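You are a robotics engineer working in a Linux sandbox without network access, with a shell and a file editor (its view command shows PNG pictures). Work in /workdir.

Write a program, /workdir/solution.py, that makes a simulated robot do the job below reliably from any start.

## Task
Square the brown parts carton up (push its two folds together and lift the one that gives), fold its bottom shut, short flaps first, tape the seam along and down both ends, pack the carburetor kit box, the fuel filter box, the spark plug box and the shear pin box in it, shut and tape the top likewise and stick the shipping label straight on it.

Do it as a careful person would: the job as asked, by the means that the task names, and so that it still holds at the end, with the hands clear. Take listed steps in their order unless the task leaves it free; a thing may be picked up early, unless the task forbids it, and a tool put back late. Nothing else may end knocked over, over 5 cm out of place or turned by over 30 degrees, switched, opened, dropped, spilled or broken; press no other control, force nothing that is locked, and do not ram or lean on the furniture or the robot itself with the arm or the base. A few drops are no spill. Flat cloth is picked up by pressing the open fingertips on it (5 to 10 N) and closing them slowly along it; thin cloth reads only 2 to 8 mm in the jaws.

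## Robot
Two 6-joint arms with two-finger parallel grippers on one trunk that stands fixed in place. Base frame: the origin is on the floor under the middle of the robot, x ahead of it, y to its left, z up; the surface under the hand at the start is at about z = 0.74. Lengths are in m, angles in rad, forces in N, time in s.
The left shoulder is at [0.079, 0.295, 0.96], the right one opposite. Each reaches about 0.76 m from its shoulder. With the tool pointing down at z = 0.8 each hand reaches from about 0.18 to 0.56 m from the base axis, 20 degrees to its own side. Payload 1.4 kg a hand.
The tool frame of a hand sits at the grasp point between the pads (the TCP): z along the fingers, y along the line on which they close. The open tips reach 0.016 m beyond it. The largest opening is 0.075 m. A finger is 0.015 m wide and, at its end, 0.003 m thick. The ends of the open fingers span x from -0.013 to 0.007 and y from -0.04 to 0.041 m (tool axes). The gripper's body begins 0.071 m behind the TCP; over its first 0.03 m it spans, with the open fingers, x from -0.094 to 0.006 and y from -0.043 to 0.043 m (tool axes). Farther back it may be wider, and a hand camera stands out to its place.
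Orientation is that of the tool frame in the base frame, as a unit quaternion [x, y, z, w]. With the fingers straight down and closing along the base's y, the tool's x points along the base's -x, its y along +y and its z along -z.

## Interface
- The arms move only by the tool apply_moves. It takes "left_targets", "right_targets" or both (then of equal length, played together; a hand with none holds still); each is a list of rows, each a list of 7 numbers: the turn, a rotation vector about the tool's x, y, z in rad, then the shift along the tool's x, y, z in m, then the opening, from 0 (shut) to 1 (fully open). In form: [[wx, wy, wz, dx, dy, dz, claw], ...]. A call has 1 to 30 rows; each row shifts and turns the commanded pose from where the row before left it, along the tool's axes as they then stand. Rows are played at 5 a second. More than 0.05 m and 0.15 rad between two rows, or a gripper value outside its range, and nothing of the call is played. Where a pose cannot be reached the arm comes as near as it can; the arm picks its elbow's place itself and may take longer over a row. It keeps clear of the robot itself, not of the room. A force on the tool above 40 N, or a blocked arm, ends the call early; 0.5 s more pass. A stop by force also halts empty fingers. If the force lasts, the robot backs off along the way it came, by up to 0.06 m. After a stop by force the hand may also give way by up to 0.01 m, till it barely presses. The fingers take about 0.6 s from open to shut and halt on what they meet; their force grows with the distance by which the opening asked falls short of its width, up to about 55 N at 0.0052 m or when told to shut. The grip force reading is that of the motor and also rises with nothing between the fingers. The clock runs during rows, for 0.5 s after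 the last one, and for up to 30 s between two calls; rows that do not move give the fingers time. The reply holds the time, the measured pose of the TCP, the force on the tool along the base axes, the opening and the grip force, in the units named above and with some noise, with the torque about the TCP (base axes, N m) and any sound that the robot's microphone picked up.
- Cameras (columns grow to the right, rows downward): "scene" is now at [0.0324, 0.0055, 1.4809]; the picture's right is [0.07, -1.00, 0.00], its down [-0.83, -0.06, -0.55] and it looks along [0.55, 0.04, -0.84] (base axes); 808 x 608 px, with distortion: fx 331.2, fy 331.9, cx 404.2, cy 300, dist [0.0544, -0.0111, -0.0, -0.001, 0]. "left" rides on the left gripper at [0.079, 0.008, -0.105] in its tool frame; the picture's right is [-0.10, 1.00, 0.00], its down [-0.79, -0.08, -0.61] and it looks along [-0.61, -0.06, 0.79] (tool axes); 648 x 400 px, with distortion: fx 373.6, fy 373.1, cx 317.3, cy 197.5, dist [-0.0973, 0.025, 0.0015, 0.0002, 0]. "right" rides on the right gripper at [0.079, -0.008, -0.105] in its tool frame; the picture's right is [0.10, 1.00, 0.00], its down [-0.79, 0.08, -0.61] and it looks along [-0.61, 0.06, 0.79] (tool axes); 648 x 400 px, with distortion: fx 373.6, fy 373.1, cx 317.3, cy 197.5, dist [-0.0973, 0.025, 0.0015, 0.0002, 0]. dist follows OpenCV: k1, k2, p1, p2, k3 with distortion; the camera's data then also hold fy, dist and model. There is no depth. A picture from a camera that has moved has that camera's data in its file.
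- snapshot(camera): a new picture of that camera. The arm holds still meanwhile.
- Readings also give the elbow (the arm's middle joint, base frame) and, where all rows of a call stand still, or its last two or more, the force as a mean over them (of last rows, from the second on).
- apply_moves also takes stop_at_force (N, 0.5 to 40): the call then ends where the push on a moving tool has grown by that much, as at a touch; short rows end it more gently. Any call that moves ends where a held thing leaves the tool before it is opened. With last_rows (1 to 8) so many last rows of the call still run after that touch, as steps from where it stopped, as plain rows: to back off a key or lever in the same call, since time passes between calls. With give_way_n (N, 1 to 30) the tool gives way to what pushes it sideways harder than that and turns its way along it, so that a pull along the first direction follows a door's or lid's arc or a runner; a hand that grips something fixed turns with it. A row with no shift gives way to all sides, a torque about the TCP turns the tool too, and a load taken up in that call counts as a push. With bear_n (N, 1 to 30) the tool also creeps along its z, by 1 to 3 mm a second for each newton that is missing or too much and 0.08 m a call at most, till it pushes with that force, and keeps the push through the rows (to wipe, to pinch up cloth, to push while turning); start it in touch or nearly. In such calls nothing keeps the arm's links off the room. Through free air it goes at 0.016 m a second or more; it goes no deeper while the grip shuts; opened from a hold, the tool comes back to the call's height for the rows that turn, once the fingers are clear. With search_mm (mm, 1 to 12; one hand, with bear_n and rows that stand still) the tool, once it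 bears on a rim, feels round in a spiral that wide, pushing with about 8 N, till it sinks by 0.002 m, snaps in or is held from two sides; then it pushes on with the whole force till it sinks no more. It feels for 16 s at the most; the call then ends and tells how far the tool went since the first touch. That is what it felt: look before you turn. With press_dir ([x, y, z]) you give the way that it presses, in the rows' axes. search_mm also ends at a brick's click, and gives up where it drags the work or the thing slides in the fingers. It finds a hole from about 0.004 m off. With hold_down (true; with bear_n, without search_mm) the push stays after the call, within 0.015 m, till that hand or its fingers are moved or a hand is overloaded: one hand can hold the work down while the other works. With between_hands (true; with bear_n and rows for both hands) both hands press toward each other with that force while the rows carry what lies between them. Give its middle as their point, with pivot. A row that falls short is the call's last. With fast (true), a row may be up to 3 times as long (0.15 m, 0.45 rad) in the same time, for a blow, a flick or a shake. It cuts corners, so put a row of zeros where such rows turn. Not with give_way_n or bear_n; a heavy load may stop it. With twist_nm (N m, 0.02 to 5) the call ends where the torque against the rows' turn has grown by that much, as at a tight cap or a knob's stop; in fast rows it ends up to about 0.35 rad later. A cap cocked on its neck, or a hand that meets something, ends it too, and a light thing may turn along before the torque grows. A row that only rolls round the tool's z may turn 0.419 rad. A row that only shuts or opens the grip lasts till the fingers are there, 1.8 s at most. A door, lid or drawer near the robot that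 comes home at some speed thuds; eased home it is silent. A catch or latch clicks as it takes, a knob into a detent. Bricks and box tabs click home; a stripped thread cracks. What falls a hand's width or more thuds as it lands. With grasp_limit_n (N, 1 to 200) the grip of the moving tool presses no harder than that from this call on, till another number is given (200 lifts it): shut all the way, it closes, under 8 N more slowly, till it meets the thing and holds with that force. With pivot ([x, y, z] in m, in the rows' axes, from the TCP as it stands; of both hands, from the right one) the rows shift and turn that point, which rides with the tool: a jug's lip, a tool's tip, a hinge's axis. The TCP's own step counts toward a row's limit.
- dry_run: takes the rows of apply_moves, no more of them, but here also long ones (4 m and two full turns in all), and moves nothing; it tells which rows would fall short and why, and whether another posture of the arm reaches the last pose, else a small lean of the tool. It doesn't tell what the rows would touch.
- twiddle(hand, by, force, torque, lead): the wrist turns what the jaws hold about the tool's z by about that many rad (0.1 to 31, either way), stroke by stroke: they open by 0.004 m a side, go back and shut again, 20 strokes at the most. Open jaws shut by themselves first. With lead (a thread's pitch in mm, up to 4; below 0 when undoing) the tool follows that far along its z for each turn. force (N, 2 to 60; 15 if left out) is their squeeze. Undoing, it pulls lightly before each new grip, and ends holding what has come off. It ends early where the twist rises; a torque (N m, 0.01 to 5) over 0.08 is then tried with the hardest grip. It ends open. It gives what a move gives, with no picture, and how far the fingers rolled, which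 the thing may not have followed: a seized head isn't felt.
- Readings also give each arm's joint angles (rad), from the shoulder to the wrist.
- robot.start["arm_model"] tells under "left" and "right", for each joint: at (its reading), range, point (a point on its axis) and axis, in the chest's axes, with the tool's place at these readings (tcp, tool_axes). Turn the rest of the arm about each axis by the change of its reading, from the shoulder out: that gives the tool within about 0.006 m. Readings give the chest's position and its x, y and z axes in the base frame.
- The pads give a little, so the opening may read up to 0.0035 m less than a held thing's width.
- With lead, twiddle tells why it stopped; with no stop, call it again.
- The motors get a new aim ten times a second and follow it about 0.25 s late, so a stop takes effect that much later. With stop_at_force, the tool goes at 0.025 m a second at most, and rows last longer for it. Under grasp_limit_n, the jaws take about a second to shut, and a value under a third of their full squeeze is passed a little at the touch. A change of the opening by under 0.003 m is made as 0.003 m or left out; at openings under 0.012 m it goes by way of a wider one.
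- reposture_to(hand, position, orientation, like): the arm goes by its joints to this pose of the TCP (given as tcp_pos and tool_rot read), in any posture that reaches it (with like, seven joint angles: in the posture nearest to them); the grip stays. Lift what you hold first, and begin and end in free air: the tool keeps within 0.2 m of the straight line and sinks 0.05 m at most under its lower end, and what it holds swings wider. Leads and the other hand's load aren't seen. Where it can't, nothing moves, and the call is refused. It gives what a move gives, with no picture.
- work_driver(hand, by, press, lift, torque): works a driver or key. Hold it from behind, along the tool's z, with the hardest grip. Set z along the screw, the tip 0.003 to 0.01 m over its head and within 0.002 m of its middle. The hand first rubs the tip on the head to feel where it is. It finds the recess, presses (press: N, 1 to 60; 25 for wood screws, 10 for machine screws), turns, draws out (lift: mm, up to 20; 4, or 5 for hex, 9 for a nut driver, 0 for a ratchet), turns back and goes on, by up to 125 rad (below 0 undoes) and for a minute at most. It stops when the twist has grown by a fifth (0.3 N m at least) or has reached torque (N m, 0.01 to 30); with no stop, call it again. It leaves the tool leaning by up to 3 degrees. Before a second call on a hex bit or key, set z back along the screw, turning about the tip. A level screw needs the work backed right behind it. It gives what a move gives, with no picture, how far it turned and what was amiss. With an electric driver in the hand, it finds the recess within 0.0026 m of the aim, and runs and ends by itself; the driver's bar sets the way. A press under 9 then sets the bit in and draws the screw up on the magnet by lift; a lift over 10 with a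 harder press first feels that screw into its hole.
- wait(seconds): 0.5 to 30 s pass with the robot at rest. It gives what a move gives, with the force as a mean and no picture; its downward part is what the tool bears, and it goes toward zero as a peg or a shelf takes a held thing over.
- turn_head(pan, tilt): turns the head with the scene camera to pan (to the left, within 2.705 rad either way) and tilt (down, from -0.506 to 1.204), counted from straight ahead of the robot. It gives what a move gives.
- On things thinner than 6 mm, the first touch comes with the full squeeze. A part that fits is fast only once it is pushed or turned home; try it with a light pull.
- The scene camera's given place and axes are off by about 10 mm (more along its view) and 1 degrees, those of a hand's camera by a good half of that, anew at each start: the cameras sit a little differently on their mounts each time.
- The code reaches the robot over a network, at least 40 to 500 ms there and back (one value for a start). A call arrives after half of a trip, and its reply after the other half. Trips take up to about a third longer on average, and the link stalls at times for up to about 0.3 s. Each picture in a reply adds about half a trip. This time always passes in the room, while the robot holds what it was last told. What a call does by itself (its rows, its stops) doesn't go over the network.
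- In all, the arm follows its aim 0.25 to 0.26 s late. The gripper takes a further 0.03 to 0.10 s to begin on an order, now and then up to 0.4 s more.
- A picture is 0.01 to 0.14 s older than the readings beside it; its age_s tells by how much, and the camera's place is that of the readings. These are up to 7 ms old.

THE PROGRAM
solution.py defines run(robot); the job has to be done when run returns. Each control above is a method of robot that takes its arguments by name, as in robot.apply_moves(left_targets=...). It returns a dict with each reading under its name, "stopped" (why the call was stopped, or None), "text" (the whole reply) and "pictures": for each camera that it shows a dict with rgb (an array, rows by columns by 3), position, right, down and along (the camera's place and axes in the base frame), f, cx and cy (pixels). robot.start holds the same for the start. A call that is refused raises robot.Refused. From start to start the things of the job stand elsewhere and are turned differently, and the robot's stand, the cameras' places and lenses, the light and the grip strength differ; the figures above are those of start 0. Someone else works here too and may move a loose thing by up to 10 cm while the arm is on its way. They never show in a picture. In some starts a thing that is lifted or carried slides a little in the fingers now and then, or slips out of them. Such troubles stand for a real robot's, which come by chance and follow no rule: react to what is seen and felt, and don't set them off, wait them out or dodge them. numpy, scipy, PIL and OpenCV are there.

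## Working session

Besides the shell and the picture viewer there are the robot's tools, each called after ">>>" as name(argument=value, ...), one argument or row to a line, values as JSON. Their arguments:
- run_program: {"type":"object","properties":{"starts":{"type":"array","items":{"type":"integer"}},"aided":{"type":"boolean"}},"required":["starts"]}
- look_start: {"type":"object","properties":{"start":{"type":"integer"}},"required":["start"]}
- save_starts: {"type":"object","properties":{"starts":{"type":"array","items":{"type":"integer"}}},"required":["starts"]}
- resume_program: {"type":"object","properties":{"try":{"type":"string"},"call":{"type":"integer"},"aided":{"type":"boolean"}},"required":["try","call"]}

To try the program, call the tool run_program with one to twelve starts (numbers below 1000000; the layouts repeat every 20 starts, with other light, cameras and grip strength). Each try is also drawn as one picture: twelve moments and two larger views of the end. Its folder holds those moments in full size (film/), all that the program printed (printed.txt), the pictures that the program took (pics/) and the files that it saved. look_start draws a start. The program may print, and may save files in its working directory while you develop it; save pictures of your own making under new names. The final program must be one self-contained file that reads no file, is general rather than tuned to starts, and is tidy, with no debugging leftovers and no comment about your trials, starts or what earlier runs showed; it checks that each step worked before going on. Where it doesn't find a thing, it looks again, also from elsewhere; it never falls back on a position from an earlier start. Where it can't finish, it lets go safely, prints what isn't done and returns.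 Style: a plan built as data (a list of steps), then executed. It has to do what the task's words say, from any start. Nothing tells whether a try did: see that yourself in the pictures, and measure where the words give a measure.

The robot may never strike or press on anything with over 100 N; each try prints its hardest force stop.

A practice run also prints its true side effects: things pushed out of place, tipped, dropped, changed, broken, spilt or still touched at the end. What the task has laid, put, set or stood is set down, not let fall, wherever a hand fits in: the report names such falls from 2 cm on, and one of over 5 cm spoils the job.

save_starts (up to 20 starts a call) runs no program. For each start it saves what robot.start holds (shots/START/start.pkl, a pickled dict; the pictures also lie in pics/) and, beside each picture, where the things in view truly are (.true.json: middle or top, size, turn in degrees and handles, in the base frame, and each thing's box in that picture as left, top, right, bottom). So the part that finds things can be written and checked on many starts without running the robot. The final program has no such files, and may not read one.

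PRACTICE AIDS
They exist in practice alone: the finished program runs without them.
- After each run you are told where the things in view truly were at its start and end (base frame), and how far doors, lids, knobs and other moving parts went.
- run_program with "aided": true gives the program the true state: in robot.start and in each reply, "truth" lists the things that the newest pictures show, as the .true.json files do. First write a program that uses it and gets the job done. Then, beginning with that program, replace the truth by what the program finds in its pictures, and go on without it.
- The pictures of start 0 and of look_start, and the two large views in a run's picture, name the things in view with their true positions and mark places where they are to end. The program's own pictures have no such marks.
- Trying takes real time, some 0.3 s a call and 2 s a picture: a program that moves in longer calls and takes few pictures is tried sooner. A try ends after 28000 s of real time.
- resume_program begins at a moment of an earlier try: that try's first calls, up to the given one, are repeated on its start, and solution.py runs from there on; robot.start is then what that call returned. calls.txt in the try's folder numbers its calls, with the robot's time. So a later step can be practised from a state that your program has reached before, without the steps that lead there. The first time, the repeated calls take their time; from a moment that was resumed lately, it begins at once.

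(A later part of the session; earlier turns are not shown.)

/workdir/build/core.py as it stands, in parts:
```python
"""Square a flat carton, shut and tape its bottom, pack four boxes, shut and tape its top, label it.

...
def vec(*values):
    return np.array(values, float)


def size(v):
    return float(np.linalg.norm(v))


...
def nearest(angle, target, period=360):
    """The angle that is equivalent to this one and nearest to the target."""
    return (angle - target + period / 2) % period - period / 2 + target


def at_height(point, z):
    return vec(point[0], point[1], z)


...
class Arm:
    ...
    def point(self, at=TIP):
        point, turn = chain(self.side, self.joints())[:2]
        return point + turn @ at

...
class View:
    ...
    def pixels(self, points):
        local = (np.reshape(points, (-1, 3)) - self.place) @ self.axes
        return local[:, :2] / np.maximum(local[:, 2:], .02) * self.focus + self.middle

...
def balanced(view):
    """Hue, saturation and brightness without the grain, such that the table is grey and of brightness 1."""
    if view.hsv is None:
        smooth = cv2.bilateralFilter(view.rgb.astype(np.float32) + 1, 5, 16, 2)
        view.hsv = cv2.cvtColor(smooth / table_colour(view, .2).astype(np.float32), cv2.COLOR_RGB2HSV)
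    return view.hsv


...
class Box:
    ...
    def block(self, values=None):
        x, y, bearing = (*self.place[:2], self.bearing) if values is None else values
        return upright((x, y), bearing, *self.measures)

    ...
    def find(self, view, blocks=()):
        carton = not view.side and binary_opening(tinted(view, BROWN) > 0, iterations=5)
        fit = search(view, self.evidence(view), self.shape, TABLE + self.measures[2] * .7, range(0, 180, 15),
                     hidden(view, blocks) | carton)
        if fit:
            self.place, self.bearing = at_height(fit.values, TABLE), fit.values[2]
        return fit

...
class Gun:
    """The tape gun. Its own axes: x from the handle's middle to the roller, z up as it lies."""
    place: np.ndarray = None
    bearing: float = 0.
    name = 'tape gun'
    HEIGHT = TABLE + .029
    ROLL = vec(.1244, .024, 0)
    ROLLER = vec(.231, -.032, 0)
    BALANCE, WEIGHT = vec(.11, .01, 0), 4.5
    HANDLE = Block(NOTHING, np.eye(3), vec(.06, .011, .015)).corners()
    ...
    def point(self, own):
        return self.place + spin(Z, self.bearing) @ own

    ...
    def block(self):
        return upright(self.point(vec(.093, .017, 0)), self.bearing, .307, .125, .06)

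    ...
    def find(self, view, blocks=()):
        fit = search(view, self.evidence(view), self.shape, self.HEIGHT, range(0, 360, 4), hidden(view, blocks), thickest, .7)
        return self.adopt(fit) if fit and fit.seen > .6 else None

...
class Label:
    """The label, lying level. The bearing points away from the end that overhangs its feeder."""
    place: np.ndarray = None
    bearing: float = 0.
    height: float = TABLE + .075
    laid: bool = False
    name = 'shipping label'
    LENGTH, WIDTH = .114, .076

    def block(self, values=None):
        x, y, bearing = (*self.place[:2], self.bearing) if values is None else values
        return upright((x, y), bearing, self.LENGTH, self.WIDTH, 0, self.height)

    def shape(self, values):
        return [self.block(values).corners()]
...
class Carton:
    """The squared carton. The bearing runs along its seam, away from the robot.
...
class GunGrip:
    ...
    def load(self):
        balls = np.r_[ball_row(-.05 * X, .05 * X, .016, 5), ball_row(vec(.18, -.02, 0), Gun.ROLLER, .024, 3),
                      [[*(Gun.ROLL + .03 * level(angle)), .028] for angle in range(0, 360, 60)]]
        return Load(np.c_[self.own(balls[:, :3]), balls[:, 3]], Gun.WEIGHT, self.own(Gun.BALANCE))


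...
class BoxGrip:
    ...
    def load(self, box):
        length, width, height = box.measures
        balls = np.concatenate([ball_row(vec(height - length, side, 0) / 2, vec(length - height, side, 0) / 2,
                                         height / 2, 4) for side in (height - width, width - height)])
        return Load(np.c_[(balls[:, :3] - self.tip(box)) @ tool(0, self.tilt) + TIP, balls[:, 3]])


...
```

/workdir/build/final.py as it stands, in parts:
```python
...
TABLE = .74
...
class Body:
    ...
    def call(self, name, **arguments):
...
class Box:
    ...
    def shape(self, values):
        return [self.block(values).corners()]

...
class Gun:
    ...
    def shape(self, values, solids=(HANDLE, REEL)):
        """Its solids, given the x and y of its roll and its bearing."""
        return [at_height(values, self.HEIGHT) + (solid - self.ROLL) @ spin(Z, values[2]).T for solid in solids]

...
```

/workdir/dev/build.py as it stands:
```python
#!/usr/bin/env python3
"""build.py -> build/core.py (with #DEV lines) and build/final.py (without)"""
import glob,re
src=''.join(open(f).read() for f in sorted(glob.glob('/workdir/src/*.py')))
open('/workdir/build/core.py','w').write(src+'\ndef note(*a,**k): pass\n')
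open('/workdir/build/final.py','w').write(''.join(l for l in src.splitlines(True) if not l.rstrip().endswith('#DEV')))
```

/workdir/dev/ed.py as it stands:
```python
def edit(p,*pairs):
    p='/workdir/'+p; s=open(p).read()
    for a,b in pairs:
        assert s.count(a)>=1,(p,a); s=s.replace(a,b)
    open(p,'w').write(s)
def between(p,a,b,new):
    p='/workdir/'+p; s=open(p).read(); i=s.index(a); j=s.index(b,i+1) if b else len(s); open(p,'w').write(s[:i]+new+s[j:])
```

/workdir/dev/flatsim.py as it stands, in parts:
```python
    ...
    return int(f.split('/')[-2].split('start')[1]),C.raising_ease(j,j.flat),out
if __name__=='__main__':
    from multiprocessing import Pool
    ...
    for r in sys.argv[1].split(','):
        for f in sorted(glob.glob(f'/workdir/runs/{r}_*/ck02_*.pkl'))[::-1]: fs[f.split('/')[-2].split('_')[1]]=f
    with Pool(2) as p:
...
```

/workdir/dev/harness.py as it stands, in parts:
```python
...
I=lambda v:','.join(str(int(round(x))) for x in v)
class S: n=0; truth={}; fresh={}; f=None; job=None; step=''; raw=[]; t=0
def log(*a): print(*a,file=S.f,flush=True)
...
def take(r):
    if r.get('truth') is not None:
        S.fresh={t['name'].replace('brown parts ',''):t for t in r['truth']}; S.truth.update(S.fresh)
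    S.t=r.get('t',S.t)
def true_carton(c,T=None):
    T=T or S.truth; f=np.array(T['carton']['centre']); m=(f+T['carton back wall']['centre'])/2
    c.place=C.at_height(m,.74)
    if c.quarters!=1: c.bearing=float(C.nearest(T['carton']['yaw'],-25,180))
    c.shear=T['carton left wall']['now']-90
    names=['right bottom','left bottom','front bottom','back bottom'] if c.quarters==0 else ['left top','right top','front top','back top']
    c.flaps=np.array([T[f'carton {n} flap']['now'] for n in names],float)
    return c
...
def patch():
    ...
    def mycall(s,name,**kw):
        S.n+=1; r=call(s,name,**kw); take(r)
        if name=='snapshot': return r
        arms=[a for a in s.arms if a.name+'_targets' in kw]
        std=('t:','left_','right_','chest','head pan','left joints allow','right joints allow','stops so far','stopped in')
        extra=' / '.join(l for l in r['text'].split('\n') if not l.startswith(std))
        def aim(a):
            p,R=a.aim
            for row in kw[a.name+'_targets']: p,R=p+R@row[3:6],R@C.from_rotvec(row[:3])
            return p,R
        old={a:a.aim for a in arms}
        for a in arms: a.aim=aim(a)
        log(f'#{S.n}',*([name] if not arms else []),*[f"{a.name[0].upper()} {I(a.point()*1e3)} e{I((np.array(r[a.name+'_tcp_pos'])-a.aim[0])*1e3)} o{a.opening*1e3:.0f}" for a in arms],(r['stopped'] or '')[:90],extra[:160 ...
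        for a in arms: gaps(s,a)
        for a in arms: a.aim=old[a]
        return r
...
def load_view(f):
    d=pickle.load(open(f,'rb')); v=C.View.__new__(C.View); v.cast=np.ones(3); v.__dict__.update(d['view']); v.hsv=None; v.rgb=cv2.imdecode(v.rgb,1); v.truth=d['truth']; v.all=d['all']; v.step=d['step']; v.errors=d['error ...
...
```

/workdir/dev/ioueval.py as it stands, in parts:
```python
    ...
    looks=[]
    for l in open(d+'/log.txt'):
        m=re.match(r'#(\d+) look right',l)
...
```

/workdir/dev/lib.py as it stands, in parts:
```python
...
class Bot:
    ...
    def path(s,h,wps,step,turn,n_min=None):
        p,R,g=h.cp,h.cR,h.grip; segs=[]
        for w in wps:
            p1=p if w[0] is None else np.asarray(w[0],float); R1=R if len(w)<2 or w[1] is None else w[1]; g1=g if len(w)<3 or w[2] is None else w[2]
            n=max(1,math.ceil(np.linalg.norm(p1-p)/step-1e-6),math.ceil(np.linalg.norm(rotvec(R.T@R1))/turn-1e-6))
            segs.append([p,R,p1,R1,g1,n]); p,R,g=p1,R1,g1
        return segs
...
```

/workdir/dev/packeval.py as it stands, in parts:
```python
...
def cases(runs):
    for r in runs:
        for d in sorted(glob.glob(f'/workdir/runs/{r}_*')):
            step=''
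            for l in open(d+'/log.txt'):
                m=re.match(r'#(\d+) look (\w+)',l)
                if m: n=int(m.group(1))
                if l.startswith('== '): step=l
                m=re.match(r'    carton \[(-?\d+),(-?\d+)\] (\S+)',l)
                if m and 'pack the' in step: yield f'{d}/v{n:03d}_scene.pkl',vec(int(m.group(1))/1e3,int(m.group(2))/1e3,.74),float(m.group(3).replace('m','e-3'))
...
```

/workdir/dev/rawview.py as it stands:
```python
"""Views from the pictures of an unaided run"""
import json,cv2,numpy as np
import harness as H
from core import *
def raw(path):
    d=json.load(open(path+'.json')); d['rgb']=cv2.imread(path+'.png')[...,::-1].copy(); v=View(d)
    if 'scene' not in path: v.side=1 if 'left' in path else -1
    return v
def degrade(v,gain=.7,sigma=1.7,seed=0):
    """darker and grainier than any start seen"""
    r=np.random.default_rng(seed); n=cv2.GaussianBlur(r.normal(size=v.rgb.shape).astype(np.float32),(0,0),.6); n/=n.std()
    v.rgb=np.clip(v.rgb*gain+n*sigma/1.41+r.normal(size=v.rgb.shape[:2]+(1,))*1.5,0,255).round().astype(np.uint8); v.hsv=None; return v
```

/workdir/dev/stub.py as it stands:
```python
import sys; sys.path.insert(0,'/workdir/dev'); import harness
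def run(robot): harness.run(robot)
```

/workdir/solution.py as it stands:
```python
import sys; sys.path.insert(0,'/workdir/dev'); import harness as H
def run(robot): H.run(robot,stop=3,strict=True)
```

```bash
cd /workdir && cat > dev/visreg.py <<'EOF'
"""vision on saved views, as they are and degraded; priors from the logs"""
from rawview import *
import glob,re,sys,pickle,core as C
C.note=lambda *a:None
num=lambda s:float(s.replace('m','e-3'))
def cases(runs):
    for r in runs:
        for d in sorted(glob.glob(f'/workdir/runs/{r}_*')):
            for l in open(d+'/log.txt'):
                m=re.match(r'#(\d+) look (\w+)',l)
                if m: f=f'{d}/v{int(m.group(1)):03d}_{m.group(2)}.pkl'
                if l.startswith('== '): k=int(l.split()[1])
                m=re.match(r'    carton \[(-?\d+),(-?\d+)\] (\S+) \S+ \[(.*?)\] (\d+)',l)
                if m and k not in (14,15): yield 'carton',f,k,(vec(int(m.group(1))/1e3,int(m.group(2))/1e3,.74),num(m.group(3)),np.array(m.group(4).split(','),float),int(m.group(5)))
                m=re.match(r'    find (tape gun|flat carton|shipping label) \(\[(-?\d+),(-?\d+),\d+\] (\S+) (\d+)',l)
                if m: yield m.group(1),f,k,(vec(int(m.group(2))/1e3,int(m.group(3))/1e3,.74),num(m.group(4)),None,int(m.group(5)))
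jobs={}
def one(c):
    kind,f,k,(place,bearing,flaps,q)=c; d=f.rsplit('/',1)[0]; out=[]
    if (d,k) not in jobs: jobs[d,k]=pickle.load(open(sorted(glob.glob(f'{d}/ck{k:02d}_*'))[0],'rb'))[0]
    job=jobs[d,k]
    for bad in (0,1):
        v=H.load_view(f); extra=np.nan
        if bad: degrade(v)
        if kind=='carton':
            if abs(flaps).max()>200: flaps=flaps/1e3
            t=Carton(place+vec(.006,-.006,0),bearing+2,flaps.copy(),0 if k<14 else 2); fit=t.find(v,[job.gun.block()],job.clutter)
            if k in (12,28):
                spots=np.array([at_height(t.place+t.along*a,t.point(0,0,-.003)[2]) for a in np.linspace(-.085,.085,10)]); s=cv2.blur(balanced(v)[...,1],(3,3))
                on,l,r=(s[tuple(v.pixels(spots+t.across*a).round().astype(int).T[::-1])] for a in (0,.05,-.05)); extra=(on-np.maximum(l,r)).min()
        else: t={'tape gun':Gun,'flat carton':FlatCarton,'shipping label':Label}[kind](); fit=t.find(v)
        out+=[fit.quality,size(t.place-place),abs(nearest(t.bearing-bearing,0,180)),extra] if fit else [0,1,90,extra]
    return kind,f[14:],k,q/100,*out
if __name__=='__main__':
    from multiprocessing import Pool
    cv2.setNumThreads(1)
    with Pool(2) as p: R=p.map(one,list(cases(sys.argv[1].split(','))),chunksize=8)
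    for kind in sorted({r[0] for r in R}):
        a=np.array([r[3:] for r in R if r[0]==kind]); print(kind,len(a)); print(np.nanpercentile(a,(0,2,50,98,100),axis=0))
        for r in sorted([r for r in R if r[0]==kind],key=lambda r:min(r[4],r[8]))[:4]: print('   ',r[1],r[2],np.array(r[3:]))
EOF
time dev/py dev/visreg.py 112 2>&1 | grep -v -i "warn\|return fun"
```

```text
  return fnb._ureduce(a,
carton 352
[[0.94  0.939 0.    0.001 0.219 0.938 0.    0.    0.212]
 [0.95  0.948 0.    0.004 0.222 0.946 0.    0.006 0.215]
 [0.98  0.981 0.001 0.109 0.313 0.981 0.001 0.118 0.307]
 [1.    0.998 0.002 0.618 0.335 0.998 0.002 0.501 0.328]
 [1.    1.002 0.004 1.556 0.335 1.001 0.004 1.309 0.329]]
    112_start90/v678_scene.pkl 25 [0.94  0.974 0.002 0.013   nan 0.938 0.001 0.082   nan]
    112_start90/v662_scene.pkl 25 [0.94  0.939 0.001 0.027   nan 0.938 0.001 0.277   nan]
    112_start90/v658_scene.pkl 23 [0.94  0.941 0.    0.354   nan 0.941 0.    0.021   nan]
    112_start90/v663_scene.pkl 25 [0.94  0.942 0.001 0.021   nan 0.941 0.001 0.117   nan]
flat carton 33
[[0.95  0.945 0.    0.009   nan 0.943 0.    0.007   nan]
 [0.95  0.945 0.    0.015   nan 0.944 0.    0.012   nan]
 [0.96  0.962 0.    0.128   nan 0.961 0.    0.163   nan]
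 [0.99  0.988 0.001 0.411   nan 0.988 0.001 0.412   nan]
 [0.99  0.99  0.001 0.475   nan 0.99  0.001 0.468   nan]]
    112_start44/v069_scene.pkl 2 [0.95  0.945 0.    0.082   nan 0.943 0.001 0.196   nan]
    112_start44/v061_scene.pkl 0 [0.95  0.945 0.    0.109   nan 0.944 0.001 0.144   nan]
    112_start44/v079_scene.pkl 2 [0.95  0.947 0.001 0.095   nan 0.947 0.    0.05    nan]
    112_start26/v161_scene.pkl 2 [0.95  0.952 0.    0.317   nan 0.952 0.    0.246   nan]
shipping label 22
[[0.92  0.917 0.075 0.      nan 0.917 0.075 0.004   nan]
 [0.92  0.918 0.075 0.002   nan 0.918 0.075 0.005   nan]
 [0.95  0.951 0.075 0.084   nan 0.949 0.075 0.071   nan]
 [0.99  0.988 0.075 0.166   nan 0.988 0.075 0.228   nan]
 [0.99  0.989 0.075 0.183   nan 0.988 0.075 0.23    nan]]
    112_start90/v061_scene.pkl 0 [0.92  0.917 0.075 0.112   nan 0.917 0.075 0.049   nan]
    112_start90/v793_scene.pkl 31 [0.92  0.919 0.075 0.113   nan 0.92  0.075 0.127   nan]
    112_start92/v061_scene.pkl 0 [0.93  0.93  0.075 0.027   nan 0.927 0.075 0.031   nan]
    112_start44/v725_scene.pkl 31 [0.93  0.93  0.075 0.01    nan 0.931 0.075 0.176   nan]
tape gun 97
[[0.79  0.79  0.029 0.      nan 0.796 0.029 0.001   nan]
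 [0.799 0.801 0.029 0.004   nan 0.799 0.029 0.008   nan]
 [0.83  0.842 0.029 0.136   nan 0.842 0.029 0.132   nan]
 [0.89  0.888 0.029 0.489   nan 0.886 0.029 0.579   nan]
 [0.89  0.899 0.029 0.518   nan 0.896 0.029 0.697   nan]]
    112_start44/v690_scene.pkl 29 [0.79  0.79  0.029 0.019   nan 0.797 0.029 0.697   nan]
    112_start89/v300_scene.pkl 9 [0.79  0.794 0.029 0.053   nan 0.796 0.029 0.099   nan]
    112_start89/v766_scene.pkl 29 [0.8   0.802 0.029 0.022   nan 0.8   0.029 0.115   nan]
    112_start89/v319_scene.pkl 9 [0.8   0.804 0.029 0.044   nan 0.801 0.029 0.018   nan]
real	4m10.170s
user	8m7.071s
sys	0m5.021s
```

```bash
cd /workdir && tail -12 dev/harness.py; cat dev/across.py | head -30
```

```text
        if k==len(C.PLAN) or (stop is not None and k>=stop): break
        S.k=k; S.step=C.PLAN[k].what; log(f'== {k} {S.step} (call {S.n}, t {S.t:.0f})')
        try: k=C.carry_out(job,k,troubles)
        except Exception as e:
            end=f'FAIL {k} {e!r}'; log(end); log('  @',' < '.join(f'{f.name}:{f.lineno}' for f in traceback.extract_tb(e.__traceback__)[::-1][:5])); break
        if k is None: end=f'FAIL {S.k}'; break
    try:
        if after and end=='done': after(job)
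    except Exception as e: end=f'FAIL after: {e!r}'; log(end); log('  @',' < '.join(f'{f.name}:{f.lineno}' for f in traceback.extract_tb(e.__traceback__)[::-1][:5]))
    try: job.body.look(); job.body.call('turn_head',pan=2.6,tilt=-.5)
    except Exception: pass
    log('END',end,f't {S.t:.0f} real {time.time()-t0:.0f}')
import sys,re,glob,numpy as np
for run in sys.argv[1:]:
  for f in sorted(glob.glob(f'/workdir/runs/{run}_*/log.txt')):
    out=[]
    for sec in open(f).read().split('\n== ')[1:]:
        if re.match(r'(10|26) ',sec):
            r=np.array([[*map(int,(m[0]+','+m[1]).split(','))] for m in re.findall(r'roller \[([-\d,]+)\] \[([-\d,]+)\]',sec)])
            if not len(r): continue
            far=r[(r[:,3]>110)&(r[:,3]<128)&(r[:,5]<0)]; top=r[(abs(r[:,3])<90)&(r[:,5]<25)]; near=r[(r[:,3]<-110)&(r[:,5]<0)&(r[:,3]>-132)]
            m=lambda a:f'{np.median(a[:,4]):+.0f}' if len(a) else '-'
            out.append(f"{sec[:2]}: far{m(far)} top{m(top)} near{m(near)}"+(' TROUBLE' if 'TROUBLE' in sec else ''))
    print(f.split('/')[-2],' | '.join(out))
```

```bash
cd /workdir && dev/py <<'EOF'
from ed import *
edit('dev/harness.py',
("        S.n+=1; r=call(s,name,**kw); take(r)\n        if name=='snapshot': return r\n",
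"""        S.n+=1; r=call(s,name,**kw); take(r)
        if name=='snapshot':
            if S.grain:
                p=r['pictures'][kw['camera']]; g=np.random.default_rng(S.n); n=cv2.GaussianBlur(g.normal(size=p['rgb'].shape).astype(np.float32),(0,0),.6)
                p['rgb']=np.clip(p['rgb']*.8+n/n.std()*S.grain+g.normal(size=n.shape[:2]+(1,)),0,255).round().astype(np.uint8)
            return r
"""),
("class S: n=0;","class S: grain=0; n=0;"),
("    log('END',end,f't {S.t:.0f} real {time.time()-t0:.0f}')",
"""    if job.carton and end=='done' and k>21:
        c=true_carton(C.replace(job.carton)); low=[n for n in (b.name for b in job.boxes) if S.truth[n]['centre'][2]-500e-3*S.truth[n]['size'][2]<.744]
        if low: end+=f' BUT ON TABLE {low}'
    log('END',end,f't {S.t:.0f} real {time.time()-t0:.0f}')"""))
open('dev/stub.py','w').write('''import sys,os; sys.path.insert(0,'/workdir/dev'); import harness
def run(robot):
    harness.S.grain=1.1*(int(os.getcwd().rsplit('start',1)[1])>=112)
    harness.run(robot)
''')
EOF
python3 dev/build.py; cp dev/stub.py solution.py; cp build/final.py keep/final_115.py; rm -rf keep/src_115; cp -r src keep/src_115
```

```text
(no output)
```

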